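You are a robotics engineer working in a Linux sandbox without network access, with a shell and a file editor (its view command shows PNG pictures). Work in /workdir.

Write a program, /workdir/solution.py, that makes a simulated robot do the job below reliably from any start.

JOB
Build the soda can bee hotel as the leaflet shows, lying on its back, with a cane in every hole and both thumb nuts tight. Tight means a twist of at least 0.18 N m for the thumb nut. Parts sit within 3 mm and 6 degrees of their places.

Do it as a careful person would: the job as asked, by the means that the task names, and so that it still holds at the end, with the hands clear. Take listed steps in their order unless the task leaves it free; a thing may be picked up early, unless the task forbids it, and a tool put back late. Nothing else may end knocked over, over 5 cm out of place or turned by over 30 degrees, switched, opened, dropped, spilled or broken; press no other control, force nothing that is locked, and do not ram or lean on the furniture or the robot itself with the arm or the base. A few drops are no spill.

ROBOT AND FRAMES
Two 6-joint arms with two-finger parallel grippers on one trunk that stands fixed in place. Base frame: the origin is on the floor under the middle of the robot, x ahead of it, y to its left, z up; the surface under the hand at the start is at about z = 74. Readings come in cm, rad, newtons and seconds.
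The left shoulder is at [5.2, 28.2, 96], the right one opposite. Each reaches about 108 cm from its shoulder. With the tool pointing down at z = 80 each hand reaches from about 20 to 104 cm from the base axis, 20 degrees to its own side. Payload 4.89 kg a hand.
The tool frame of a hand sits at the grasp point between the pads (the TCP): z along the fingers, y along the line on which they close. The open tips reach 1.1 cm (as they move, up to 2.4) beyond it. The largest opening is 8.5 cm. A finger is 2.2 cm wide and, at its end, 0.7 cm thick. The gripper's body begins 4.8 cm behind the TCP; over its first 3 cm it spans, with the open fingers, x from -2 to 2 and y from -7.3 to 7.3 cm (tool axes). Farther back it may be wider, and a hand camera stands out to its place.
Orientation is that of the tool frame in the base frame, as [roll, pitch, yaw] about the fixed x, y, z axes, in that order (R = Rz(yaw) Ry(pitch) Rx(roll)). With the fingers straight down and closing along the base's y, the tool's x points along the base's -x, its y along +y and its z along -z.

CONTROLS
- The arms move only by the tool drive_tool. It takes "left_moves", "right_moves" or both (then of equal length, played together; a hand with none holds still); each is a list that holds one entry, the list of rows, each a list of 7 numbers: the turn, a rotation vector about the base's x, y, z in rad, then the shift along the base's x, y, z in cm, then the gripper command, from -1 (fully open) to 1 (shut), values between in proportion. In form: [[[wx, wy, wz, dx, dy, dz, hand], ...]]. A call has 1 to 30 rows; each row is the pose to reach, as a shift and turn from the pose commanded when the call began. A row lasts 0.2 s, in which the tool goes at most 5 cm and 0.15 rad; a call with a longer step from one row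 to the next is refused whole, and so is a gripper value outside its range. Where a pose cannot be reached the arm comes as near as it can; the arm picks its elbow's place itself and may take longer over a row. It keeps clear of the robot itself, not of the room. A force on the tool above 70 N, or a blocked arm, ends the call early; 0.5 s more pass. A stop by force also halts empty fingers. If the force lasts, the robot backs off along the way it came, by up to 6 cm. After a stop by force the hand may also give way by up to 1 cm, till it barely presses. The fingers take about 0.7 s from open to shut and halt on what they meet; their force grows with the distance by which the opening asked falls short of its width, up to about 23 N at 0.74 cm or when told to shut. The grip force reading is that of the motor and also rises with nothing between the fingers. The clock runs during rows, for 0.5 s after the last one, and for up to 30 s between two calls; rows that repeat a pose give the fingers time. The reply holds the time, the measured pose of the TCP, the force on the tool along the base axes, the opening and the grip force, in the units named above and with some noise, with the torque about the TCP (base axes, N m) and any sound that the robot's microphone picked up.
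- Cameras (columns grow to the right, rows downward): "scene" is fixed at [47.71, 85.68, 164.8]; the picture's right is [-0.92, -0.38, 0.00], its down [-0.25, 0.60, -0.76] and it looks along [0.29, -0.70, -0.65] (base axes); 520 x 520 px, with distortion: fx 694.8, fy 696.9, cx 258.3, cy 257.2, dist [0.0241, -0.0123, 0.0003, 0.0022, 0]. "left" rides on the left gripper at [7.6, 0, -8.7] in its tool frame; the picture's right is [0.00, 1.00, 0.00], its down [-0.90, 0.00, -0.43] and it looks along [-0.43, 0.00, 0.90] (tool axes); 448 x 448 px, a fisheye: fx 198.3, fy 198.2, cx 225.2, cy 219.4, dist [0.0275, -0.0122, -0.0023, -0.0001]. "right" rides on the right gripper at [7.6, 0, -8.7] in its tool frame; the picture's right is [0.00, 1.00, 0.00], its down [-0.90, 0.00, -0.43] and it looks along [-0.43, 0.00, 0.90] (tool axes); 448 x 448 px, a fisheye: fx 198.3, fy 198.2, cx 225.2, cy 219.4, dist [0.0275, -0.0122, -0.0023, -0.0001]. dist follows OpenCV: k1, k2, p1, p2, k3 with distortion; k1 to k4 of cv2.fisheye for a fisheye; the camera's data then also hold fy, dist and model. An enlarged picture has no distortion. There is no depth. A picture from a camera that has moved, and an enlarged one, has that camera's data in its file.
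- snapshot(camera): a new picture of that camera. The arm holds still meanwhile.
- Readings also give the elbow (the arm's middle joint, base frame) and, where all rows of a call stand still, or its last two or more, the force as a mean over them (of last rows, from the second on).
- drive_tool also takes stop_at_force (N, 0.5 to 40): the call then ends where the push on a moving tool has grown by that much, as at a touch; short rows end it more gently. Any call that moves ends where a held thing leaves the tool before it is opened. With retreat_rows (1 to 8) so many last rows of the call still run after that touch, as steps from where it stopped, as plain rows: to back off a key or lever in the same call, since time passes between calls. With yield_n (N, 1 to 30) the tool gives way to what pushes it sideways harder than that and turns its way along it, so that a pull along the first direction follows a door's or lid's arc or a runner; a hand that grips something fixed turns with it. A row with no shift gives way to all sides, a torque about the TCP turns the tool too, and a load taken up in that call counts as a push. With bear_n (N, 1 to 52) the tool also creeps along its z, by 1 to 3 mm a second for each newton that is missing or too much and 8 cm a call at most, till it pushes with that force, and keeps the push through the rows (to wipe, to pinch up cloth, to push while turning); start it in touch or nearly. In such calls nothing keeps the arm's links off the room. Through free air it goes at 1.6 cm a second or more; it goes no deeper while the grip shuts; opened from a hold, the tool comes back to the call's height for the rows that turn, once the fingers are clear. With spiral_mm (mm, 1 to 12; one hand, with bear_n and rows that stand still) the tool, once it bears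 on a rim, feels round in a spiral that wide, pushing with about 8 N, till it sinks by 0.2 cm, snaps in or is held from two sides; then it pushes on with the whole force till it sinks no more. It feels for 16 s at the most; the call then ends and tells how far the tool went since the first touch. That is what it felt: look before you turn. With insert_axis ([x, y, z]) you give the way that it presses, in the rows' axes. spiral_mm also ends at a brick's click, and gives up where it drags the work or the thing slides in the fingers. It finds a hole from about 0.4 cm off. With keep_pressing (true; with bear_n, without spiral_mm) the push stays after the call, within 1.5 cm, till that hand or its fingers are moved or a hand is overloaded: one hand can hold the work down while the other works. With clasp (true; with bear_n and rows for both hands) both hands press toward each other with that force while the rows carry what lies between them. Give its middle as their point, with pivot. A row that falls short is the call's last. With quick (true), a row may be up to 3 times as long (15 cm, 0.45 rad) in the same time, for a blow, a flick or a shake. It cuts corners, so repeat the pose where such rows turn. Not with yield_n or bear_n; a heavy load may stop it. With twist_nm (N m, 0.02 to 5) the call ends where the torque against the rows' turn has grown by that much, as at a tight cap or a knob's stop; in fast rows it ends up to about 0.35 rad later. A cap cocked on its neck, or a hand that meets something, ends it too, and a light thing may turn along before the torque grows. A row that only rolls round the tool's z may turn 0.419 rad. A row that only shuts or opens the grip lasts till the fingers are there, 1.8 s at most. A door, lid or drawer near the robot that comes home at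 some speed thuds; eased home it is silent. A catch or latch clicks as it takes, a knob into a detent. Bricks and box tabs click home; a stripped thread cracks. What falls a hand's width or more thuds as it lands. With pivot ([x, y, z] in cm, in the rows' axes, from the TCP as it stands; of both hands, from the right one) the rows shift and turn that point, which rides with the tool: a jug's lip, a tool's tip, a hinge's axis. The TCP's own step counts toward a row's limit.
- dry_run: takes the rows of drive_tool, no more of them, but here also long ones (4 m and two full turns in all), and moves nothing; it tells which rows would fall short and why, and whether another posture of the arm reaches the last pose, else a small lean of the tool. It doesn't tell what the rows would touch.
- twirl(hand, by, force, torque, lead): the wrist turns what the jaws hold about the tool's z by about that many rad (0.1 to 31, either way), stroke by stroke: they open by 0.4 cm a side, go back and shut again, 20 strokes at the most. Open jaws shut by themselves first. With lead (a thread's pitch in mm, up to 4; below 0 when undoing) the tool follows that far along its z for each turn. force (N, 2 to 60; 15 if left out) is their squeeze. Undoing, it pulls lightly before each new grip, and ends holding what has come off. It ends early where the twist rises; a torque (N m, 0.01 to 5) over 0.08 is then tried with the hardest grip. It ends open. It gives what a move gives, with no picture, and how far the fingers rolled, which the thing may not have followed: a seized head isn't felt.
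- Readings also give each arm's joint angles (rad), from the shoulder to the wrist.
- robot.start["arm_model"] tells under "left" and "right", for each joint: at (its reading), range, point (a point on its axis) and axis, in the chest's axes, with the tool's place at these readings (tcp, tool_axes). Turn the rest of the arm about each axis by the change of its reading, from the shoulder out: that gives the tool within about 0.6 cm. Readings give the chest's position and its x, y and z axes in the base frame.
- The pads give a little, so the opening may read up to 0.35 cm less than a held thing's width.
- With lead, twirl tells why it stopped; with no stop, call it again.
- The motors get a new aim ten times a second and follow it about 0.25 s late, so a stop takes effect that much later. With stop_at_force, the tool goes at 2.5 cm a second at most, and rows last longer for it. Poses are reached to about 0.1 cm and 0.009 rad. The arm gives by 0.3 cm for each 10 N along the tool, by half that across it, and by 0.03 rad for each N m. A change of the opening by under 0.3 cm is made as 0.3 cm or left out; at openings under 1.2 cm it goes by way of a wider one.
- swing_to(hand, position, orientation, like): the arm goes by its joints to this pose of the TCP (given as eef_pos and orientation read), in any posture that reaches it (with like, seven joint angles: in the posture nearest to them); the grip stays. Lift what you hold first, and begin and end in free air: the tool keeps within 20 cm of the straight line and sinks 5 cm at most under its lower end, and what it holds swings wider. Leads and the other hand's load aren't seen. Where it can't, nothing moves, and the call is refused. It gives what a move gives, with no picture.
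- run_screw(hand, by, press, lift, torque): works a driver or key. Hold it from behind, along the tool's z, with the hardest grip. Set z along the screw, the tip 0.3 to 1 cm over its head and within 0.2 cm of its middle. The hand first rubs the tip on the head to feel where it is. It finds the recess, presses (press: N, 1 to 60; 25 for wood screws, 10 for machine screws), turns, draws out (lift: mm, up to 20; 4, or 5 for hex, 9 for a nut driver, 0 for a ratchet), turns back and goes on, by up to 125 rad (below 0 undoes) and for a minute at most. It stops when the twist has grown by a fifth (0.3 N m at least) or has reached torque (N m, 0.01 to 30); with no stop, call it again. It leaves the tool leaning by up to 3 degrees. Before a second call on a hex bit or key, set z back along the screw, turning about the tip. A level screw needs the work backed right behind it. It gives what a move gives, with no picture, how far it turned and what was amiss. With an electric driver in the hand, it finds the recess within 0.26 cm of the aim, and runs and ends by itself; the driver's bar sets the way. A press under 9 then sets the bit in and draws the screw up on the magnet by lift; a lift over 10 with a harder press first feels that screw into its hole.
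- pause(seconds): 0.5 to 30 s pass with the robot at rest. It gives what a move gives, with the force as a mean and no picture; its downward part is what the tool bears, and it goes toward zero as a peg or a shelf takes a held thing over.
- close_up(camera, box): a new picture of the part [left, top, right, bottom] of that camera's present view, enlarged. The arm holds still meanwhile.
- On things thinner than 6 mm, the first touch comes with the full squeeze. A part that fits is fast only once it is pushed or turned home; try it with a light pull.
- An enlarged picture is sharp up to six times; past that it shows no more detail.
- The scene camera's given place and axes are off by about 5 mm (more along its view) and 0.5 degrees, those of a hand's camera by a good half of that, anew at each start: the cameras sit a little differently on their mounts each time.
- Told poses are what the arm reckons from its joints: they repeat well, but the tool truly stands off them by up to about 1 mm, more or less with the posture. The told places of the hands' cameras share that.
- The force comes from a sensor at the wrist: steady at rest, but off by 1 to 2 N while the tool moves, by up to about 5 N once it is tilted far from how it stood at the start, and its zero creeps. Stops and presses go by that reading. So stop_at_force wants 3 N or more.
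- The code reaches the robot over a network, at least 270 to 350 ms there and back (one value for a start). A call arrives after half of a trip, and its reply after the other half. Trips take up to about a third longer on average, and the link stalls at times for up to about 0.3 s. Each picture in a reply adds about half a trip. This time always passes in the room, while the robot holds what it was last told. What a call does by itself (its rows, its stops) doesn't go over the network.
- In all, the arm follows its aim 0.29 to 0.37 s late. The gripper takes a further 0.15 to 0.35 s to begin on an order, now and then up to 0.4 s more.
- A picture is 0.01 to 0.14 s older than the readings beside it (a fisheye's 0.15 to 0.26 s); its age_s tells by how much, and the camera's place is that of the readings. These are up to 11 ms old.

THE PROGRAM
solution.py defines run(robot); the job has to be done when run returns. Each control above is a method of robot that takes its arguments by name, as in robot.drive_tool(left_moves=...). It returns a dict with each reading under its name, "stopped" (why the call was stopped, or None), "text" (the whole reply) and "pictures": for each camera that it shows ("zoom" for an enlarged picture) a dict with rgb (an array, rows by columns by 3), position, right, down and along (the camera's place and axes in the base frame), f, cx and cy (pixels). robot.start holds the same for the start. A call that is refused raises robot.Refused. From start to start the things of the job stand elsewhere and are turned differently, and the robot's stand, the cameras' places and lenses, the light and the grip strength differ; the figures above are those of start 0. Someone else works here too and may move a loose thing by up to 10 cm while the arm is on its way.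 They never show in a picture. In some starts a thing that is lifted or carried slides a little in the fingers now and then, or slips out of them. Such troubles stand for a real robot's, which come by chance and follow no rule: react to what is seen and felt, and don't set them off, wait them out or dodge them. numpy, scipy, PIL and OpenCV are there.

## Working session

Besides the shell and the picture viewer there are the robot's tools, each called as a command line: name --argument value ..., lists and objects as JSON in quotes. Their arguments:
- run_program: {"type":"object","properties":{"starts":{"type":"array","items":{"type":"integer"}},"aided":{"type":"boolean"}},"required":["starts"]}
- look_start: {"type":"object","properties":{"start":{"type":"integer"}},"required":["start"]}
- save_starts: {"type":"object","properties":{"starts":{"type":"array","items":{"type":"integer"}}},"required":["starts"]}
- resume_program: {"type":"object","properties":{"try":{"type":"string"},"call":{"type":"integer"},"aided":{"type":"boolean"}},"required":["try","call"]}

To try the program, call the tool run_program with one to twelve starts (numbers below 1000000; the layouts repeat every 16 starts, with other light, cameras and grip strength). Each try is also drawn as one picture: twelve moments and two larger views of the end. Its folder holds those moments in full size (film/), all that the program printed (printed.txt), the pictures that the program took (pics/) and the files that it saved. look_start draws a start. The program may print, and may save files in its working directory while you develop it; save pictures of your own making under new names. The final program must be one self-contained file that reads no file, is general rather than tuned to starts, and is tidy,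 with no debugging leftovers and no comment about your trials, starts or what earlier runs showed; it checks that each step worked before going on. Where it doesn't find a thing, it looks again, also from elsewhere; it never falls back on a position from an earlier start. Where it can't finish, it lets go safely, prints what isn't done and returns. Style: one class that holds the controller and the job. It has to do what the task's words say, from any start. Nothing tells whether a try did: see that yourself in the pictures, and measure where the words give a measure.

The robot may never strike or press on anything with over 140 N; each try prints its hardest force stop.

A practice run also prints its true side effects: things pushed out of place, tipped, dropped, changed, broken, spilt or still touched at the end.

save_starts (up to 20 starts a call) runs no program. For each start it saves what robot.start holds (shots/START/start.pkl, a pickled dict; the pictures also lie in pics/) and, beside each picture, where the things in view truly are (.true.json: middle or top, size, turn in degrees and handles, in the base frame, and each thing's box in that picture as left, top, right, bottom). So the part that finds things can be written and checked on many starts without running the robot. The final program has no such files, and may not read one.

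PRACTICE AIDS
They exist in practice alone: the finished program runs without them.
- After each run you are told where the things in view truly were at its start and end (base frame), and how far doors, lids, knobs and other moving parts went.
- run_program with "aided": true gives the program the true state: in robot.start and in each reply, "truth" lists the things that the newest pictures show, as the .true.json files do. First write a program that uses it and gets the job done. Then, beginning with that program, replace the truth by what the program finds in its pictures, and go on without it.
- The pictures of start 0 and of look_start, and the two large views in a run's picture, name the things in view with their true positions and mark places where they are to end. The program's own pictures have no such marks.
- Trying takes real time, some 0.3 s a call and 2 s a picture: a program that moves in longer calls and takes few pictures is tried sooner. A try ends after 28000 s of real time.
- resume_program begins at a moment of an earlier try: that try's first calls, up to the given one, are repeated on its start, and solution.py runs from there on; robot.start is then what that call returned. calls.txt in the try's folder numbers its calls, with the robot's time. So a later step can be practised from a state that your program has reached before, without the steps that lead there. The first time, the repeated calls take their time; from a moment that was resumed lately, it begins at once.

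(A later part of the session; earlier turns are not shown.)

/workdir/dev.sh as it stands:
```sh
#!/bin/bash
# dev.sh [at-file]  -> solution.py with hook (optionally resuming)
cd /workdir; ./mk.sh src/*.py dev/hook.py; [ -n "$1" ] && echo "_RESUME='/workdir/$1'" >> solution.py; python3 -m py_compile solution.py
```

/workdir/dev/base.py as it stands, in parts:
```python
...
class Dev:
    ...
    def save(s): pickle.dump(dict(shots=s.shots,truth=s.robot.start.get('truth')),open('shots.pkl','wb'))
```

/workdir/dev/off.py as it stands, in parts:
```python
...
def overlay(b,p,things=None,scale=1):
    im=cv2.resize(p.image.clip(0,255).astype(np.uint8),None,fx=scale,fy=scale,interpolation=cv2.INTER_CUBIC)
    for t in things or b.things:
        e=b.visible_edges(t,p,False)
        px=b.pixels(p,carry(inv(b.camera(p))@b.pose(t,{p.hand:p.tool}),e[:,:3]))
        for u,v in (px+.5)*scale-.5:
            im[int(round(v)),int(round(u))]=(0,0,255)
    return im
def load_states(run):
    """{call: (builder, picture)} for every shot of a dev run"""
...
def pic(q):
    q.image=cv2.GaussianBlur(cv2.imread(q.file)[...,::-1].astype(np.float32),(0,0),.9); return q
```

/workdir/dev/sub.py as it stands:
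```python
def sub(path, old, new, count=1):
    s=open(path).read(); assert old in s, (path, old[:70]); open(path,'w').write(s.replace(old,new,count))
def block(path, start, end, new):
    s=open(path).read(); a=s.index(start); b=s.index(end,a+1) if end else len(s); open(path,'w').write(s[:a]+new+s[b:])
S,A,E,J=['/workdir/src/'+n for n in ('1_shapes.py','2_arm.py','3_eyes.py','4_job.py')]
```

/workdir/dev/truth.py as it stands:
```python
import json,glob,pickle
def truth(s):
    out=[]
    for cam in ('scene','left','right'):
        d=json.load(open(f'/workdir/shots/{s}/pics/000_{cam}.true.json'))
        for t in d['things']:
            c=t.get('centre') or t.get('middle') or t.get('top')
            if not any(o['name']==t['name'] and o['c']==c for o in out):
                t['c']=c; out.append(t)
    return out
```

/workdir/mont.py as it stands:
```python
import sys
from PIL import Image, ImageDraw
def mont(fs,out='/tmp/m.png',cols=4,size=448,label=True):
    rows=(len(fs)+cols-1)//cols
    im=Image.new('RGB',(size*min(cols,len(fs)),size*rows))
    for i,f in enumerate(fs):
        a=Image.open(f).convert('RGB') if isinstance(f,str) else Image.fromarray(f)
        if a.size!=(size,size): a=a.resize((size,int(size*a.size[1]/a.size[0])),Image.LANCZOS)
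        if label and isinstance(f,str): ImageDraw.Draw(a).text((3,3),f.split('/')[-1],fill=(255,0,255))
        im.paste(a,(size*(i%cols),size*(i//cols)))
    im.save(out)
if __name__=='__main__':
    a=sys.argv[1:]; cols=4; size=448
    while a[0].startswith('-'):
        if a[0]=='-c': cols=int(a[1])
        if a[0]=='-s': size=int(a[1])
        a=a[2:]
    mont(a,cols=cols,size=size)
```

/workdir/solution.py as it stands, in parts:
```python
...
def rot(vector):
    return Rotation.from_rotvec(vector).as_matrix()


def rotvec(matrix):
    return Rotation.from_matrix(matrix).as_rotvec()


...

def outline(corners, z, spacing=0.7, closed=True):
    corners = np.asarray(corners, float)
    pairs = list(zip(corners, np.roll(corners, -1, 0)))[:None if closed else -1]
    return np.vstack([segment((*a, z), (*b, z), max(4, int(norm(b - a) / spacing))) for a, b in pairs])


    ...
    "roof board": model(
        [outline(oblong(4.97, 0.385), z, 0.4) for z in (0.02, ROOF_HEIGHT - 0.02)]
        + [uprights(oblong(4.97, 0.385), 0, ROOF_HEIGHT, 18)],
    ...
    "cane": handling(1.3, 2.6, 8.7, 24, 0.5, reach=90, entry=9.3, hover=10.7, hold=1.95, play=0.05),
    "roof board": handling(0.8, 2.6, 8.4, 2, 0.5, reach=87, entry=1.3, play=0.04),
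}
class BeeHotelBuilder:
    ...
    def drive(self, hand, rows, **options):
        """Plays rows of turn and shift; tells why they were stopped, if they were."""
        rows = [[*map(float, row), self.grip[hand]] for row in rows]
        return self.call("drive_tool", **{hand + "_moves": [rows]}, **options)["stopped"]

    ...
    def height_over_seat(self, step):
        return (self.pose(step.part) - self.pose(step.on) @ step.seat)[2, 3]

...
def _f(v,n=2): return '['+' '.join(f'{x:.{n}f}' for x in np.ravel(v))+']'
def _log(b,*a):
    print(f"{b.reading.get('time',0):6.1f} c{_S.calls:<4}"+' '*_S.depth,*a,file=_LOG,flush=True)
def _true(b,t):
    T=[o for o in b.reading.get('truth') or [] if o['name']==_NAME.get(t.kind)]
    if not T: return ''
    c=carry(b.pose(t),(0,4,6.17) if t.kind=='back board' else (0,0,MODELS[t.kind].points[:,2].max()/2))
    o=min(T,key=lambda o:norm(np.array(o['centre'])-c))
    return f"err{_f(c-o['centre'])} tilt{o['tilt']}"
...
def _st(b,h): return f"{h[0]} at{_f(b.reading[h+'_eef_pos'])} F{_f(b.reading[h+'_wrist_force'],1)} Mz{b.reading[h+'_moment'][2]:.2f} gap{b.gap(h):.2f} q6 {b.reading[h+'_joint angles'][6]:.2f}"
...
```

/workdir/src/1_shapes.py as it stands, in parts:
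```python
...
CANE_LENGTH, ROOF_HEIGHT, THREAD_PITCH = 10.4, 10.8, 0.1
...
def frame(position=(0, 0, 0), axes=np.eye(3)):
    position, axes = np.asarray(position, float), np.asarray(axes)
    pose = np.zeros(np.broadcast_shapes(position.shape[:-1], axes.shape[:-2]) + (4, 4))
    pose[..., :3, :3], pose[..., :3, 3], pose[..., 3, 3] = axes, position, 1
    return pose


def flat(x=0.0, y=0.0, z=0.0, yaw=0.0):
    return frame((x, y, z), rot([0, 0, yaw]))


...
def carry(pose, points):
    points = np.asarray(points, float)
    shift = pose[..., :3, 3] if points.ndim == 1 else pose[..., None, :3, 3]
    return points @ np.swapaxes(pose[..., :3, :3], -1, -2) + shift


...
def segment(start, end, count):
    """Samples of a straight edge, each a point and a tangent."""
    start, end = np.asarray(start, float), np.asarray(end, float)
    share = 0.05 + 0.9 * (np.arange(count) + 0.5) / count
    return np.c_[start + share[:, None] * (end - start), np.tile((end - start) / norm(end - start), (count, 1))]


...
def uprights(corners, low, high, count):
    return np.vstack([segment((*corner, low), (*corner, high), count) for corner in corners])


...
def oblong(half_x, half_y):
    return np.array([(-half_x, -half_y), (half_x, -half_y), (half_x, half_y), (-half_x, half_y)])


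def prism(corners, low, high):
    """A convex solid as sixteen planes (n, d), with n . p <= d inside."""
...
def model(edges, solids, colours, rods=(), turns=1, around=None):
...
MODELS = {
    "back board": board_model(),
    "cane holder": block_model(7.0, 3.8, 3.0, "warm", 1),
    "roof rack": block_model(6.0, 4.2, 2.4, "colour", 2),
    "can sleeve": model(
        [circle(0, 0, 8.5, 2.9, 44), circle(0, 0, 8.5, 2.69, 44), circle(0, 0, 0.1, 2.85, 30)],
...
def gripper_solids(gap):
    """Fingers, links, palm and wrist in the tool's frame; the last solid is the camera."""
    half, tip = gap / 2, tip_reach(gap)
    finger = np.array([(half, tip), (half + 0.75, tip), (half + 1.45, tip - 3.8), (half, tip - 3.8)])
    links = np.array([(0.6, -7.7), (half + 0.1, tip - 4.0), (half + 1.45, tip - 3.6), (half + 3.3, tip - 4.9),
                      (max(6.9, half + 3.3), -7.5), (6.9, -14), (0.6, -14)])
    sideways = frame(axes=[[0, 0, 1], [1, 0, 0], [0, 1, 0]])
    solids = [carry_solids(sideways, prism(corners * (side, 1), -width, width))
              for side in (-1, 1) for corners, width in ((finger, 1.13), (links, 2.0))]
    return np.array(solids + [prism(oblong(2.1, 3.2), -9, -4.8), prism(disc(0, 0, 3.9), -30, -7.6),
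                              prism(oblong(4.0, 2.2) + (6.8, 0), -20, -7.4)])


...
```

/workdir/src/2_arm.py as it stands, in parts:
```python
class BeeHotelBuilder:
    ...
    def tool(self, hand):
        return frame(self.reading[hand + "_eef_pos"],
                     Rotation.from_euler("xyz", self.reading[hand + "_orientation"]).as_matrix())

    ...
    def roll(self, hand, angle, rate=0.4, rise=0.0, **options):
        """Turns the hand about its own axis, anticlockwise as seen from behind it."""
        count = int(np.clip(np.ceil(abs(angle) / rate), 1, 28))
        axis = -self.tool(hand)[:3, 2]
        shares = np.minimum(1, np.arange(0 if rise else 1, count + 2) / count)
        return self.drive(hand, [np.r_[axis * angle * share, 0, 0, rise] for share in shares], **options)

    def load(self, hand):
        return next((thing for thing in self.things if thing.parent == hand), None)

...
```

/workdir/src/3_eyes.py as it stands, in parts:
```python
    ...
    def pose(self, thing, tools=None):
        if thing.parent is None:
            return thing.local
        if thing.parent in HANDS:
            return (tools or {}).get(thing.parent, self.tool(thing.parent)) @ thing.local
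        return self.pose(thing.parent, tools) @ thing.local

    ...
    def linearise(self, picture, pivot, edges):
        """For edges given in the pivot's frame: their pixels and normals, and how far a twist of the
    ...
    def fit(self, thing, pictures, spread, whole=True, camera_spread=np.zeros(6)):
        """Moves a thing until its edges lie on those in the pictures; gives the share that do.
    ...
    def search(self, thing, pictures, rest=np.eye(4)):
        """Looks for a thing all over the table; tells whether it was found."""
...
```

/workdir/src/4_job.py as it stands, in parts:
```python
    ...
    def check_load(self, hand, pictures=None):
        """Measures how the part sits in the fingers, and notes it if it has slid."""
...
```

View /tmp/m.png

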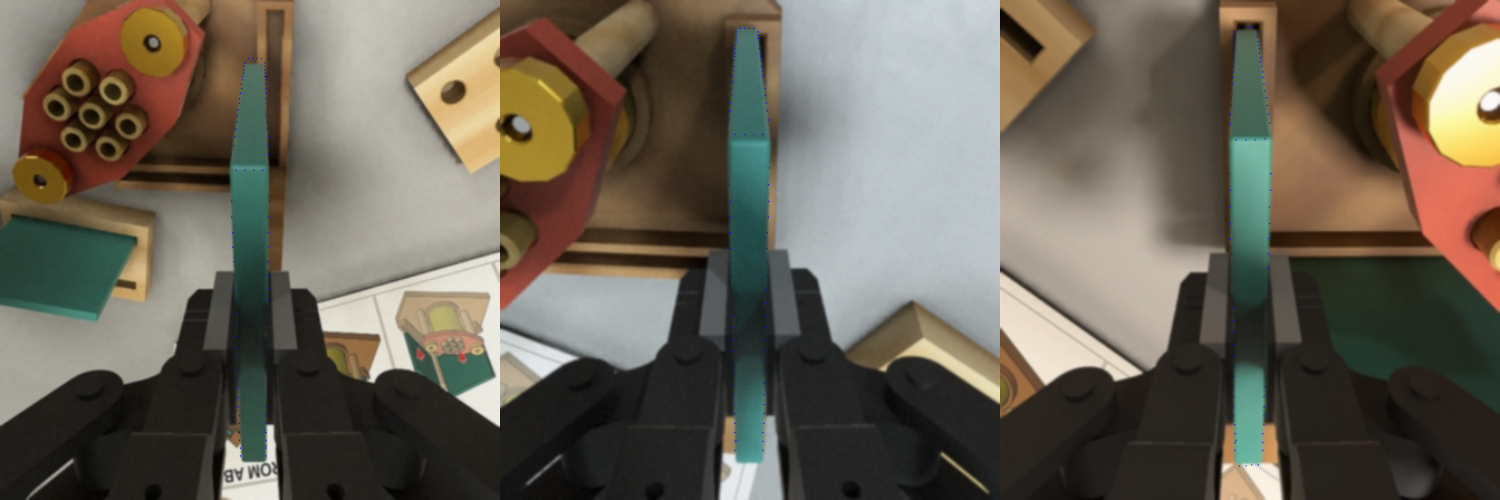

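```bash
cd /workdir && cat > dev/t8.py <<'E'
exec(open('/workdir/dev/off.py').read())
import re
old=MODELS['roof board']
def variant(n,long):
    c=oblong(4.97,.385)
    edges=[segment((*a,z),(*b,z),long if k%2==0 else n) for z in (.02,ROOF_HEIGHT-.02) for k,(a,b) in enumerate(zip(c,np.roll(c,-1,0)))]+[uprights(c,0,ROOF_HEIGHT,18)]
    return model(edges,old.solids,old.colours,(),2)
V={'old':old,'n12':variant(12,18),'n20':variant(20,16)}
res={k:[] for k in V}
for run in sys.argv[1:]:
    S=load_states('/workdir/runs/'+run)
    groups=[]
    for l in open(f'/workdir/runs/{run}/log.txt'):
        m=re.search(r'fit roof board held .* p (.*)',l)
        if m and (not groups or groups[-1]!=m[1]): groups.append(m[1])
    for g in groups[:24:2]:
        ns=[int(x) for x in g.split()]; b,q=S[ns[-1]]; pics=[pic(S[n][1]) for n in ns]; part=b.load(q.hand); g0=part.gripped.copy()
        b.reading[q.hand+'_finger_force']=20
        T=[o['centre'] for o in b.reading['truth'] if o['name']=='roof board']
        if not T: continue
        for k,mod in V.items():
            MODELS['roof board']=mod; part.gripped=g0
            try: b.check_load(q.hand,pics)
            except RuntimeError: print('low',run,g,k)
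            P=b.pose(part); c=carry(P,(0,0,5.4)); e=c-min(T,key=lambda t:norm(c-t)); e=b.tool(q.hand)[:3,:3].T@e
            res[k].append((run,ns[-1],*e,part.gripped is not g0))
        for p in pics: p.image=p.ridges=None
for k,r in res.items():
    e=np.array([x[2:5] for x in r]); print(k,len(e),'mean',e.mean(0).round(2),'sd',e.std(0).round(3),'big z',[(x[0][-2:],x[1],round(x[4],2)) for x in r if abs(x[4])>.17],'big x',[(x[0][-2:],x[1],round(x[2],2)) for x in r if abs(x[2])>.2],'slid',sum(x[5] for x in r))
E
timeout 550 python3 dev/t8.py 020_start12 020_start13 020_start14 020_start20 020_start16 020_start7 020_start8 021_start25 021_start27 | sed 's/np.float64//g'
```

```text
old 85 mean [ 0.04  0.   -0.08] sd [0.084 0.078 0.128] big z [('12', 418, (-0.31)), ('12', 424, (-0.35)), ('12', 433, (-0.35)), ('12', 439, (-0.31)), ('12', 445, (-0.28)), ('12', 452, (-0.26)), ('12', 461, (-0.27)), ('12', 467, (-0.31)), ('12', 474, (-0.29)), ('12', 481, (-0.28)), ('13', 400, (-0.24)), ('13', 406, (-0.28)), ('13', 412, (-0.25)), ('13', 421, (-0.21)), ('13', 429, (-0.29)), ('13', 435, (-0.31)), ('13', 444, (-0.2)), ('13', 450, (-0.27)), ('27', 67, (-0.22)), ('27', 73, (-0.29)), ('27', 83, (-0.24))] big x [('25', 88, (0.25)), ('25', 101, (0.22)), ('27', 83, (0.31))] slid 1
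n12 85 mean [ 0.04  0.   -0.05] sd [0.086 0.077 0.142] big z [('12', 418, (-0.32)), ('12', 424, (-0.34)), ('12', 433, (-0.36)), ('12', 439, (-0.3)), ('12', 445, (-0.27)), ('12', 452, (-0.27)), ('12', 461, (-0.25)), ('12', 467, (-0.32)), ('12', 474, (-0.27)), ('12', 481, (-0.27)), ('13', 400, (-0.24)), ('13', 406, (-0.28)), ('13', 412, (-0.26)), ('13', 421, (-0.21)), ('13', 429, (-0.29)), ('13', 435, (-0.28)), ('13', 444, (-0.21)), ('13', 450, (-0.27)), ('27', 67, (-0.23)), ('27', 73, (-0.28)), ('27', 83, (-0.18))] big x [('13', 394, (0.27)), ('25', 88, (0.24)), ('27', 129, (-0.21))] slid 3
n20 85 mean [ 0.04  0.   -0.04] sd [0.098 0.076 0.145] big z [('12', 418, (-0.31)), ('12', 424, (-0.34)), ('12', 433, (-0.36)), ('12', 439, (-0.3)), ('12', 445, (-0.27)), ('12', 452, (-0.27)), ('12', 467, (-0.32)), ('12', 474, (-0.21)), ('12', 481, (-0.27)), ('13', 400, (-0.23)), ('13', 406, (-0.28)), ('13', 412, (-0.26)), ('13', 421, (-0.2)), ('13', 429, (-0.29)), ('13', 435, (-0.27)), ('13', 444, (-0.19)), ('13', 450, (-0.27)), ('20', 421, (-0.19)), ('27', 67, (-0.23)), ('27', 73, (-0.28)), ('27', 100, (-0.22))] big x [('13', 394, (0.26)), ('13', 444, (0.21)), ('25', 88, (0.24)), ('27', 100, (0.25)), ('27', 129, (-0.22))] slid 7
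```

```bash
cd /workdir && cat > dev/t7.py <<'E'
exec(open('/workdir/dev/off.py').read())
ims=[]
S=load_states('/workdir/runs/020_start12'); b,q=S[418]; pic(q); part=b.load(q.hand)
T=[o['centre'] for o in b.reading['truth'] if o['name']=='roof board']
pivot=frame(carry(b.pose(part),(0,0,5.4)),q.tool[:3,:3])
pts=carry(inv(pivot)@b.pose(part),[(4.97,0,.02),(4.97,0,10.78),(-4.97,0,10.78),(-4.97,0,.02)])
px,n,J=b.linearise(q,pivot,np.c_[pts,np.tile([0,1,0],(4,1))]); print(px.round(),J[:,[0,2,4]].round(1))
for dz in (0,.3):
    part.local=flat(z=dz)@part.gripped
    print(b.fit(part,[q],(.05,.04,.04,.008,.025,.006),False)); c=carry(b.pose(part),(0,0,5.4)); print((q.tool[:3,:3].T@(c-min(T,key=lambda t:norm(c-t)))).round(2))
    im=overlay(b,q,[part],3); ims.append(im[100:1344,560:800])
from PIL import Image
Image.fromarray(np.hstack(ims)).save('/tmp/m.png')
E
timeout 200 python3 dev/t7.py
```

```text
[[230. 234.]
 [228. 417.]
 [223. 144.]
 [228.  48.]] [[ -15.6   -8.8 -130.2]
 [ -20.3  -26.   -44.1]
 [ -44.4  -13.6  319.7]
 [ -24.3   -2.  -107. ]]
0.8880152702331543
[ 0.07  0.06 -0.32]
0.8342999219894409
[ 0.14  0.07 -0.03]
```

View /tmp/m.png

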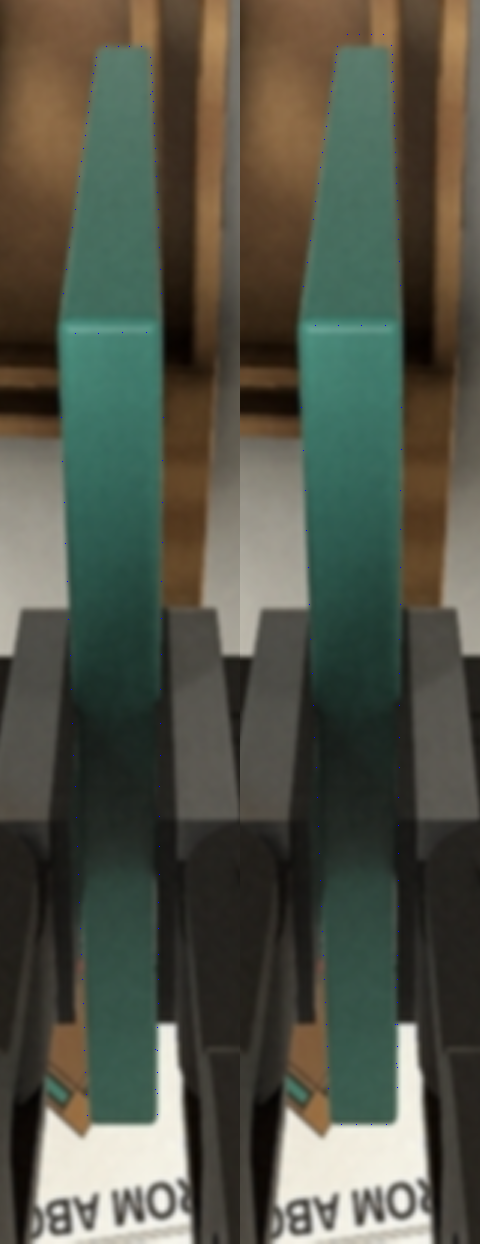

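```bash
cd /workdir && python3 - <<'E'
exec(open('/workdir/dev/sub.py').read())
sub(S,"prism(oblong(2.1, 3.2), -9, -4.8)","prism(oblong(2.0, 3.2), -9, -5.5)")
E
timeout 550 python3 dev/t8.py 020_start12 020_start13 020_start14 020_start20 020_start16 020_start7 020_start8 021_start25 021_start27 | sed 's/np.float64//g'
```

```text
old 85 mean [ 0.04  0.   -0.07] sd [0.085 0.078 0.128] big z [('12', 418, (-0.31)), ('12', 424, (-0.35)), ('12', 433, (-0.35)), ('12', 439, (-0.31)), ('12', 445, (-0.27)), ('12', 452, (-0.29)), ('12', 461, (-0.28)), ('12', 467, (-0.31)), ('12', 474, (-0.27)), ('12', 481, (-0.28)), ('13', 400, (-0.24)), ('13', 406, (-0.22)), ('13', 412, (-0.26)), ('13', 421, (-0.21)), ('13', 429, (-0.29)), ('13', 435, (-0.31)), ('13', 444, (-0.2)), ('13', 450, (-0.22)), ('27', 67, (-0.22)), ('27', 73, (-0.29)), ('27', 83, (-0.24))] big x [('25', 88, (0.25)), ('25', 101, (0.22)), ('27', 83, (0.31))] slid 1
n12 85 mean [ 0.04  0.   -0.02] sd [0.098 0.077 0.119] big z [('12', 418, (-0.32)), ('12', 433, (-0.36)), ('12', 439, (-0.23)), ('12', 445, (-0.27)), ('12', 467, (-0.32)), ('12', 481, (-0.18)), ('13', 406, (-0.22)), ('13', 429, (-0.25)), ('13', 450, (-0.21)), ('27', 67, (-0.23)), ('27', 73, (-0.28)), ('27', 83, (-0.18))] big x [('12', 439, (0.24)), ('13', 394, (0.28)), ('13', 412, (0.27)), ('13', 429, (0.26)), ('25', 88, (0.24)), ('27', 129, (-0.21))] slid 8
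n20 85 mean [ 0.04  0.   -0.01] sd [0.109 0.076 0.12 ] big z [('12', 418, (-0.31)), ('12', 433, (-0.26)), ('12', 439, (-0.22)), ('12', 467, (-0.31)), ('12', 481, (-0.18)), ('13', 406, (-0.22)), ('13', 429, (-0.25)), ('13', 450, (-0.21)), ('20', 421, (-0.19)), ('27', 67, (-0.23)), ('27', 73, (-0.28)), ('27', 100, (-0.22))] big x [('12', 433, (0.22)), ('12', 439, (0.24)), ('13', 394, (0.28)), ('13', 412, (0.27)), ('13', 429, (0.26)), ('25', 88, (0.24)), ('27', 100, (0.25)), ('27', 129, (-0.22))] slid 13
```

```bash
cd /workdir && python3 - <<'E'
exec(open('/workdir/dev/sub.py').read())
sub(S,"def outline(corners, z, spacing=0.7, closed=True):","def outline(corners, z, spacing=0.7, closed=True, least=4):")
sub(S,"max(4, int(norm(b - a) / spacing))","max(least, int(norm(b - a) / spacing))")
sub(S,"[outline(oblong(4.97, 0.385), z, 0.4) for z","[outline(oblong(4.97, 0.385), z, 0.55, least=12) for z")
sub(S,"reach=87, entry=1.3, play=0.04)","reach=87, entry=1.3, play=0.04, short=0.7)")
E
cat > dev/exp_roof.py <<'E'

# experiment: several ways of easing the roof in
_V=SimpleNamespace(n=0)
def _lean(side,along,across,to_eave,outward,yaw=0):
    corner=np.array([5.0*side,0.4,0])
    return frame(corner+(to_eave*side,outward,0),rot([0,0,yaw])@rot([-across,along*side,0]))@frame(-corner)
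ROOF_START=(.05,.08,-.15,-.15)
def _ease(b,hand,step):
    v=_V.v; s0=np.r_[ROOF_START,0]
    seat=flat(z=1.3)@b.board.local@step.seat; grip=inv(seat@_lean(step.side,*s0))@b.tool(hand); last=s0; out=[]
    if v=='H': plans=[([(.05,.08,-.15,.12,0),(.05,0,.12,.04,0),(0,0,.3,.03,0)],[7,15,26],30,0,5)]
    else: plans=[([(.05,.08,-.15,.12,0),(.05,.08,-.15,.12,0),(.05,0,.12,.04,0)],[9,12,22],25,0,4.5),([(0,0,.3,.03,0),(0,0,.3,.03,0),(0,0,.15,0,0)],[16,24,27],30,.015*(v=='F'),6.5)]
    for ends,times,n,wig,force in plans:
        base=seat@_lean(step.side,*last)@grip; rows=[]; T=np.array([last]+ends)
        for k in range(1,n+1):
            st=np.array([np.interp(k,[0]+times,c) for c in T.T]); st[4]=wig*np.sin(2*np.pi*min(k,24)/8)
            pose=seat@_lean(step.side,*st)@grip
            rows.append(np.r_[rotvec(pose[:3,:3]@base[:3,:3].T),(pose-base)[:3,3]])
        b.drive(hand,rows,bear_n=force,insert_axis=[0,0,-1]); last=T[-1]
        out.append(b.height_over_seat(step))
    _log(b,'EXP',v,_f(out*2 if v=='H' else out),_st(b,hand),_true(b,step.part))
_B.ease_roof=_ease
def _fp(b,step,_fp=_B.fit_part):
    _V.n+=1
    for k in range(8):
        _V.v='FGH'[(k+_V.n+int(b.robot.start['left_eef_pos'][0]*100))%3]
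        _fp(b,step)
_B.fit_part=_fp
_FATAL=[]
_SKIP={None:['thumb nut','cane','face plate','can sleeve']}
E
./dev.sh && cat dev/exp_roof.py >> solution.py && python3 -m py_compile solution.py
```

```text
(no output)
```

run_program --starts '[14,27,20,16,28,29,30,31]' --aided true

```text
start 14: the program ran to its end; ended at 1148 s after 636 calls; force stops 0; side effects: none; picture: runs/022_start14/film.png
truly, at the start (base frame, cm): back board middle [81.0, 1.9, 80.2], turned -93.0 degrees; lined can sleeve middle [65.3, 2.8, 78.2], turned 114.0 degrees; drilled face plate middle [73.3, -19.6, 74.6], turned -83.0 degrees; roof board middle [82.4, -17.1, 79.9], turned -88.0 degrees; roof board middle [87.4, -17.0, 79.9], turned -88.0 degrees; bamboo cane middle [75.1, 28.2, 79.7], turned -114.0 degrees; bamboo cane middle [73.6, 25.0, 79.7], turned -114.0 degrees; bamboo cane middle [72.2, 21.8, 79.7], turned -114.0 degrees; bamboo cane middle [70.8, 18.6, 79.7], turned -114.0 degrees; bamboo cane middle [78.0, 24.9, 79.7], turned -114.0 degrees; bamboo cane middle [76.6, 21.7, 79.7], turned -114.0 degrees; bamboo cane middle [75.2, 18.5, 79.7], turned -114.0 degrees; thumb nut middle [65.2, -12.2, 74.7], turned -169.0 degrees; thumb nut middle [67.1, -5.1, 74.7], turned 53.0 degrees; cane holder middle [74.8, 22.6, 75.5], turned -114.0 degrees; address label middle [69.5, -41.5, 81.5], turned -90.0 degrees
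truly, at the end (base frame, cm): back board middle [78.3, -2.1, 80.2], turned -89.0 degrees; lined can sleeve middle [65.3, 2.8, 78.2], turned 114.0 degrees; drilled face plate middle [73.3, -19.6, 74.6], turned -83.0 degrees; roof board middle [81.4, -6.5, 80.9], turned -134.0 degrees; roof board middle [81.3, 2.4, 80.9], turned 135.0 degrees; bamboo cane middle [75.1, 28.2, 79.7], turned -114.0 degrees; bamboo cane middle [73.6, 25.0, 79.7], turned -114.0 degrees; bamboo cane middle [72.2, 21.8, 79.7], turned -114.0 degrees; bamboo cane middle [70.8, 18.6, 79.7], turned -114.0 degrees; bamboo cane middle [78.0, 24.9, 79.7], turned -114.0 degrees; bamboo cane middle [76.6, 21.7, 79.7], turned -114.0 degrees; bamboo cane middle [75.2, 18.5, 79.7], turned -114.0 degrees; thumb nut middle [65.2, -12.2, 74.7], turned -169.0 degrees; thumb nut middle [67.1, -5.1, 74.7], turned 53.0 degrees; address label middle [69.5, -41.5, 81.5], turned -90.0 degrees; label feeder middle [72.1, -41.5, 77.7], turned -90.0 degrees
done 2 cpu 88

start 27: the program ran to its end; ended at 896 s after 468 calls; force stops 0; side effects: none; picture: runs/022_start27/film.png
truly, at the start (base frame, cm): back board middle [84.6, 8.8, 80.2], turned -87.0 degrees; lined can sleeve middle [67.4, 10.6, 78.2], turned 41.0 degrees; drilled face plate middle [73.8, -14.7, 74.6], turned 23.0 degrees; roof board middle [86.2, -13.4, 79.9], turned -82.0 degrees; roof board middle [91.2, -12.7, 79.9], turned -82.0 degrees; bamboo cane middle [83.4, 33.7, 79.7], turned -86.0 degrees; bamboo cane middle [83.6, 30.2, 79.7], turned -86.0 degrees; bamboo cane middle [83.9, 26.7, 79.7], turned -86.0 degrees; bamboo cane middle [84.2, 23.2, 79.7], turned -86.0 degrees; bamboo cane middle [87.5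, 32.2, 79.7], turned -86.0 degrees; bamboo cane middle [87.8, 28.8, 79.7], turned -86.0 degrees; bamboo cane middle [88.0, 25.3, 79.7], turned -86.0 degrees; thumb nut middle [68.0, -26.3, 74.7], turned -98.0 degrees; thumb nut middle [66.0, -1.2, 74.7], turned -94.0 degrees; address label middle [69.5, -36.5, 81.5], turned -90.0 degrees; label feeder middle [72.1, -36.5, 77.7], turned -90.0 degrees
truly, at the end (base frame, cm): back board middle [79.3, -0.9, 80.2], turned -107.0 degrees; lined can sleeve middle [67.4, 10.6, 78.2], turned 41.0 degrees; drilled face plate middle [73.8, -14.7, 74.6], turned 23.0 degrees; roof board middle [83.3, -11.5, 77.1], turned -146.0 degrees; roof board middle [83.5, 2.4, 80.9], turned 118.0 degrees; bamboo cane middle [83.4, 33.7, 79.7], turned -86.0 degrees; bamboo cane middle [83.6, 30.2, 79.7], turned -86.0 degrees; bamboo cane middle [83.9, 26.7, 79.7], turned -86.0 degrees; bamboo cane middle [84.2, 23.2, 79.7], turned -86.0 degrees; bamboo cane middle [87.5, 32.2, 79.7], turned -86.0 degrees; bamboo cane middle [87.8, 28.8, 79.7], turned -86.0 degrees; bamboo cane middle [88.0, 25.3, 79.7], turned -86.0 degrees; thumb nut middle [68.0, -26.3, 74.7], turned -98.0 degrees; thumb nut middle [66.0, -1.2, 74.7], turned -94.0 degrees; board holder middle [88.7, -13.1, 75.2], turned -82.0 degrees; bee hotel leaflet middle [106.4, 7.0, 87.3], turned -90.0 degrees
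TROUBLE 413 the roof board has slipped
TROUBLE 430 the roof board is not where it was
TROUBLE 449 the roof board is not where it was
TROUBLE 468 the roof board is not where it was
~^^^^^^^^^^^^
  File "solution.py", line 1227, in g
    try: r=f(b,*a,**k)
           ~^^^^^^^^^^
  File "solution.py", line 938, in take
    raise RuntimeError(f"the {part.kind} is not where it was")
RuntimeError: the roof board is not where it was

done 1 cpu 61

start 20: the program ran to its end; ended at 1095 s after 589 calls; force stops 0; side effects: none; picture: runs/022_start20/film.png
truly, at the start (base frame, cm): back board middle [84.9, -5.1, 80.2], turned -89.0 degrees; lined can sleeve middle [70.7, 15.7, 78.2], turned -9.0 degrees; drilled face plate middle [73.0, -22.3, 74.6], turned 137.0 degrees; roof board middle [84.5, -25.7, 79.9], turned -95.0 degrees; roof board middle [89.5, -26.1, 79.9], turned -95.0 degrees; bamboo cane middle [79.3, 21.3, 79.7], turned -88.0 degrees; bamboo cane middle [79.5, 17.8, 79.7], turned -88.0 degrees; bamboo cane middle [79.6, 14.3, 79.7], turned -88.0 degrees; bamboo cane middle [79.8, 10.8, 79.7], turned -88.0 degrees; bamboo cane middle [83.4, 19.7, 79.7], turned -88.0 degrees; bamboo cane middle [83.5, 16.2, 79.7], turned -88.0 degrees; bamboo cane middle [83.7, 12.7, 79.7], turned -88.0 degrees; thumb nut middle [67.3, 0.9, 74.7], turned 101.0 degrees; thumb nut middle [62.8, -30.3, 74.7], turned -75.0 degrees; address label middle [69.5, -46.5, 81.5], turned -90.0 degrees; label feeder middle [72.1, -46.5, 77.7], turned -90.0 degrees
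truly, at the end (base frame, cm): back board middle [79.8, -8.0, 80.2], turned -95.0 degrees; lined can sleeve middle [70.7, 15.7, 78.2], turned -9.0 degrees; drilled face plate middle [73.0, -22.3, 74.6], turned 137.0 degrees; roof board middle [82.5, -12.7, 80.9], turned -140.0 degrees; roof board middle [83.3, -3.9, 80.9], turned 130.0 degrees; bamboo cane middle [79.3, 21.3, 79.7], turned -88.0 degrees; bamboo cane middle [79.5, 17.8, 79.7], turned -88.0 degrees; bamboo cane middle [79.6, 14.3, 79.7], turned -88.0 degrees; bamboo cane middle [79.8, 10.8, 79.7], turned -88.0 degrees; bamboo cane middle [83.4, 19.7, 79.7], turned -88.0 degrees; bamboo cane middle [83.5, 16.2, 79.7], turned -88.0 degrees; bamboo cane middle [83.7, 12.7, 79.7], turned -88.0 degrees; thumb nut middle [67.3, 0.9, 74.7], turned 101.0 degrees; thumb nut middle [62.8, -30.3, 74.7], turned -75.0 degrees; address label middle [69.5, -46.5, 81.5], turned -90.0 degrees; label feeder middle [72.1, -46.5, 77.7], turned -90.0 degrees
done 2 cpu 79

start 16: the program ran to its end; ended at 1046 s after 588 calls; force stops 0; side effects: none; picture: runs/022_start16/film.png
truly, at the start (base frame, cm): back board middle [80.1, 1.0, 80.2], turned 110.0 degrees; lined can sleeve middle [64.8, 26.3, 78.2], turned 141.0 degrees; drilled face plate middle [70.4, -22.8, 74.6], turned -89.0 degrees; roof board middle [87.3, -22.7, 79.9], turned -69.0 degrees; roof board middle [92.0, -20.9, 79.9], turned -69.0 degrees; bamboo cane middle [78.8, 28.4, 79.7], turned -105.0 degrees; bamboo cane middle [77.9, 25.0, 79.7], turned -105.0 degrees; bamboo cane middle [77.0, 21.6, 79.7], turned -105.0 degrees; bamboo cane middle [76.0, 18.3, 79.7], turned -105.0 degrees; bamboo cane middle [82.2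, 25.6, 79.7], turned -105.0 degrees; bamboo cane middle [81.3, 22.2, 79.7], turned -105.0 degrees; bamboo cane middle [80.4, 18.9, 79.7], turned -105.0 degrees; thumb nut middle [79.7, -30.9, 74.7], turned -84.0 degrees; thumb nut middle [62.7, -1.6, 74.7], turned 56.0 degrees; address label middle [69.5, -41.5, 81.5], turned -90.0 degrees; label feeder middle [72.1, -41.5, 77.7], turned -90.0 degrees
truly, at the end (base frame, cm): back board middle [83.3, 0.5, 80.2], turned 106.0 degrees; lined can sleeve middle [64.8, 26.3, 78.2], turned 141.0 degrees; drilled face plate middle [70.4, -22.8, 74.6], turned -89.0 degrees; roof board middle [79.1, 3.9, 80.9], turned 61.0 degrees; roof board middle [81.5, -4.6, 80.9], turned -29.0 degrees; bamboo cane middle [78.8, 28.4, 79.7], turned -105.0 degrees; bamboo cane middle [77.9, 25.0, 79.7], turned -105.0 degrees; bamboo cane middle [77.0, 21.6, 79.7], turned -105.0 degrees; bamboo cane middle [76.0, 18.3, 79.7], turned -105.0 degrees; bamboo cane middle [82.2, 25.6, 79.7], turned -105.0 degrees; bamboo cane middle [81.3, 22.2, 79.7], turned -105.0 degrees; bamboo cane middle [80.4, 18.9, 79.7], turned -105.0 degrees; thumb nut middle [79.7, -30.9, 74.7], turned -84.0 degrees; thumb nut middle [62.7, -1.6, 74.7], turned 56.0 degrees; address label middle [69.5, -41.5, 81.5], turned -90.0 degrees; label feeder middle [72.1, -41.5, 77.7], turned -90.0 degrees
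done 2 cpu 74

start 28: the program ran to its end; ended at 1244 s after 703 calls; force stops 0; side effects: none; picture: runs/022_start28/film.png
truly, at the start (base frame, cm): back board middle [84.1, 4.6, 80.2], turned -89.0 degrees; lined can sleeve middle [67.3, 18.9, 78.2], turned 95.0 degrees; drilled face plate middle [70.6, -26.9, 74.6], turned 9.0 degrees; roof board middle [78.8, -12.4, 79.9], turned -127.0 degrees; roof board middle [82.8, -15.4, 79.9], turned -127.0 degrees; bamboo cane middle [78.2, 27.9, 79.7], turned -77.0 degrees; bamboo cane middle [79.0, 24.5, 79.7], turned -77.0 degrees; bamboo cane middle [79.8, 21.1, 79.7], turned -77.0 degrees; bamboo cane middle [80.6, 17.7, 79.7], turned -77.0 degrees; bamboo cane middle [82.5, 27.1, 79.7], turned -77.0 degrees; bamboo cane middle [83.3, 23.7, 79.7], turned -77.0 degrees; bamboo cane middle [84.1, 20.3, 79.7], turned -77.0 degrees; thumb nut middle [63.2, -8.5, 74.7], turned -62.0 degrees; thumb nut middle [68.3, 2.0, 74.7], turned -73.0 degrees; cane holder middle [81.3, 23.2, 75.5], turned -77.0 degrees; address label middle [69.5, -41.5, 81.5], turned -90.0 degrees
truly, at the end (base frame, cm): back board middle [80.3, 3.7, 80.2], turned -91.0 degrees; lined can sleeve middle [67.3, 18.9, 78.2], turned 95.0 degrees; drilled face plate middle [70.6, -26.9, 74.6], turned 9.0 degrees; roof board middle [81.0, -9.5, 81.8], turned -127.0 degrees; roof board middle [83.4, 8.1, 80.9], turned 134.0 degrees; bamboo cane middle [78.2, 27.9, 79.7], turned -77.0 degrees; bamboo cane middle [79.0, 24.5, 79.7], turned -77.0 degrees; bamboo cane middle [79.8, 21.1, 79.7], turned -77.0 degrees; bamboo cane middle [80.6, 17.7, 79.7], turned -77.0 degrees; bamboo cane middle [82.5, 27.1, 79.7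], turned -77.0 degrees; bamboo cane middle [83.3, 23.7, 79.7], turned -77.0 degrees; bamboo cane middle [84.1, 20.3, 79.7], turned -77.0 degrees; thumb nut middle [63.2, -8.5, 74.7], turned -62.0 degrees; thumb nut middle [68.3, 2.0, 74.7], turned -73.0 degrees; address label middle [69.5, -41.5, 81.5], turned -90.0 degrees; label feeder middle [72.1, -41.5, 77.7], turned -90.0 degrees
TROUBLE 337 the roof board has slipped
TROUBLE 662 the roof board has slipped
TROUBLE 703 cannot find the roof rack
~~~~~^^^^^^^^^^^^^^^^^
  File "solution.py", line 1227, in g
    try: r=f(b,*a,**k)
           ~^^^^^^^^^^
  File "solution.py", line 763, in locate
    raise RuntimeError("cannot find the " + missing[0].kind)
RuntimeError: cannot find the roof rack

done 1 cpu 95

start 29: the program ran to its end; ended at 2203 s after 1212 calls; force stops 0; side effects: none; picture: runs/022_start29/film.png
truly, at the start (base frame, cm): back board middle [79.9, -3.9, 80.2], turned -13.0 degrees; lined can sleeve middle [71.0, 23.1, 78.2], turned 68.0 degrees; drilled face plate middle [76.1, -24.8, 74.6], turned -84.0 degrees; roof board middle [83.7, -26.8, 79.9], turned -92.0 degrees; roof board middle [88.7, -26.9, 79.9], turned -92.0 degrees; bamboo cane middle [81.2, 24.1, 79.7], turned -96.0 degrees; bamboo cane middle [80.9, 20.6, 79.7], turned -96.0 degrees; bamboo cane middle [80.5, 17.1, 79.7], turned -96.0 degrees; bamboo cane middle [80.2, 13.6, 79.7], turned -96.0 degrees; bamboo cane middle [85.0, 22.0, 79.7], turned -96.0 degrees; bamboo cane middle [84.7, 18.5, 79.7], turned -96.0 degrees; bamboo cane middle [84.3, 15.0, 79.7], turned -96.0 degrees; thumb nut middle [66.0, -27.6, 74.7], turned 158.0 degrees; thumb nut middle [63.1, -1.6, 74.7], turned 72.0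 degrees; address label middle [69.5, -46.5, 81.5], turned -90.0 degrees; label feeder middle [72.1, -46.5, 77.7], turned -90.0 degrees
truly, at the end (base frame, cm): back board middle [77.6, -8.2, 80.2], turned -19.0 degrees; lined can sleeve middle [71.0, 23.1, 78.2], turned 68.0 degrees; drilled face plate middle [76.1, -24.8, 74.6], turned -84.0 degrees; roof board middle [82.8, -6.8, 80.9], turned 116.0 degrees; roof board middle [74.5, -3.8, 80.9], turned -154.0 degrees; bamboo cane middle [81.2, 24.1, 79.7], turned -96.0 degrees; bamboo cane middle [80.9, 20.6, 79.7], turned -96.0 degrees; bamboo cane middle [80.5, 17.1, 79.7], turned -96.0 degrees; bamboo cane middle [80.2, 13.6, 79.7], turned -96.0 degrees; bamboo cane middle [85.0, 22.0, 79.7], turned -96.0 degrees; bamboo cane middle [84.7, 18.5, 79.7], turned -96.0 degrees; bamboo cane middle [84.3, 15.0, 79.7], turned -96.0 degrees; thumb nut middle [66.0, -27.6, 74.7], turned 158.0 degrees; thumb nut middle [63.1, -1.6, 74.7], turned 72.0 degrees; address label middle [69.5, -46.5, 81.5], turned -90.0 degrees; label feeder middle [72.1, -46.5, 77.7], turned -90.0 degrees
TROUBLE 259 the roof board has slipped
TROUBLE 415 the roof board has slipped
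TROUBLE 802 the way to the roof board's seat is blocked
TROUBLE 858 the roof board has slipped
done 2 cpu 140

start 30: the program ran to its end; ended at 1352 s after 714 calls; force stops 0; side effects: none; picture: runs/022_start30/film.png
truly, at the start (base frame, cm): back board middle [81.0, 1.9, 80.2], turned -93.0 degrees; lined can sleeve middle [65.3, 2.8, 78.2], turned 114.0 degrees; drilled face plate middle [73.3, -19.6, 74.6], turned -83.0 degrees; roof board middle [82.4, -17.1, 79.9], turned -88.0 degrees; roof board middle [87.4, -17.0, 79.9], turned -88.0 degrees; bamboo cane middle [75.1, 28.2, 79.7], turned -114.0 degrees; bamboo cane middle [73.6, 25.0, 79.7], turned -114.0 degrees; bamboo cane middle [72.2, 21.8, 79.7], turned -114.0 degrees; bamboo cane middle [70.8, 18.6, 79.7], turned -114.0 degrees; bamboo cane middle [78.0, 24.9, 79.7], turned -114.0 degrees; bamboo cane middle [76.6, 21.7, 79.7], turned -114.0 degrees; bamboo cane middle [75.2, 18.5, 79.7], turned -114.0 degrees; thumb nut middle [65.2, -12.2, 74.7], turned -169.0 degrees; thumb nut middle [67.1, -5.1, 74.7], turned 53.0 degrees; address label middle [69.5, -41.5, 81.5], turned -90.0 degrees; cane holder middle [74.8, 22.6, 75.5], turned -114.0 degrees
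truly, at the end (base frame, cm): back board middle [78.2, -1.4, 80.2], turned -93.0 degrees; lined can sleeve middle [65.3, 2.8, 78.2], turned 114.0 degrees; drilled face plate middle [73.3, -19.6, 74.6], turned -83.0 degrees; roof board middle [81.0, -6.0, 80.9], turned -138.0 degrees; roof board middle [81.5, 2.9, 80.9], turned 132.0 degrees; bamboo cane middle [75.1, 28.2, 79.7], turned -114.0 degrees; bamboo cane middle [73.6, 25.0, 79.7], turned -114.0 degrees; bamboo cane middle [72.2, 21.8, 79.7], turned -114.0 degrees; bamboo cane middle [70.8, 18.6, 79.7], turned -114.0 degrees; bamboo cane middle [78.0, 24.9, 79.7], turned -114.0 degrees; bamboo cane middle [76.6, 21.7, 79.7], turned -114.0 degrees; bamboo cane middle [75.2, 18.5, 79.7], turned -114.0 degrees; thumb nut middle [65.2, -12.2, 74.7], turned -169.0 degrees; thumb nut middle [67.1, -5.1, 74.7], turned 53.0 degrees; address label middle [69.5, -41.5, 81.5], turned -90.0 degrees; label feeder middle [72.1, -41.5, 77.7], turned -90.0 degrees
TROUBLE 204 the roof board has slipped
done 2 cpu 96

start 31: the program ran to its end; ended at 1126 s after 631 calls; force stops 0; side effects: none; picture: runs/022_start31/film.png
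truly, at the start (base frame, cm): back board middle [81.5, 1.2, 80.2], turned 77.0 degrees; lined can sleeve middle [76.2, 22.5, 78.2], turned -169.0 degrees; drilled face plate middle [65.6, -18.2, 74.6], turned 88.0 degrees; roof board middle [84.8, -19.5, 79.9], turned -73.0 degrees; roof board middle [89.6, -18.0, 79.9], turned -73.0 degrees; bamboo cane middle [85.5, 27.4, 79.7], turned -90.0 degrees; bamboo cane middle [85.5, 23.9, 79.7], turned -90.0 degrees; bamboo cane middle [85.5, 20.4, 79.7], turned -90.0 degrees; bamboo cane middle [85.5, 16.9, 79.7], turned -90.0 degrees; bamboo cane middle [89.5, 25.6, 79.7], turned -90.0 degrees; bamboo cane middle [89.5, 22.1, 79.7], turned -90.0 degrees; bamboo cane middle [89.5, 18.6, 79.7], turned -90.0 degrees; thumb nut middle [71.9, -30.0, 74.7], turned 38.0 degrees; thumb nut middle [67.4, -5.7, 74.7], turned -11.0 degrees; address label middle [69.5, -41.5, 81.5], turned -90.0 degrees; label feeder middle [72.1, -41.5, 77.7], turned -90.0 degrees
truly, at the end (base frame, cm): back board middle [82.9, -1.0, 80.2], turned 88.0 degrees; lined can sleeve middle [76.2, 22.5, 78.2], turned -169.0 degrees; drilled face plate middle [65.6, -18.2, 74.6], turned 88.0 degrees; roof board middle [80.1, 3.5, 80.9], turned 43.0 degrees; roof board middle [79.7, -5.3, 80.9], turned -47.0 degrees; bamboo cane middle [85.5, 27.4, 79.7], turned -90.0 degrees; bamboo cane middle [85.5, 23.9, 79.7], turned -90.0 degrees; bamboo cane middle [85.5, 20.4, 79.7], turned -90.0 degrees; bamboo cane middle [85.5, 16.9, 79.7], turned -90.0 degrees; bamboo cane middle [89.5, 25.6, 79.7], turned -90.0 degrees; bamboo cane middle [89.5, 22.1, 79.7], turned -90.0 degrees; bamboo cane middle [89.5, 18.6, 79.7], turned -90.0 degrees; thumb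 nut middle [71.9, -30.0, 74.7], turned 38.0 degrees; thumb nut middle [67.4, -5.7, 74.7], turned -11.0 degrees; address label middle [69.5, -41.5, 81.5], turned -90.0 degrees; label feeder middle [72.1, -41.5, 77.7], turned -90.0 degrees
done 2 cpu 77
```

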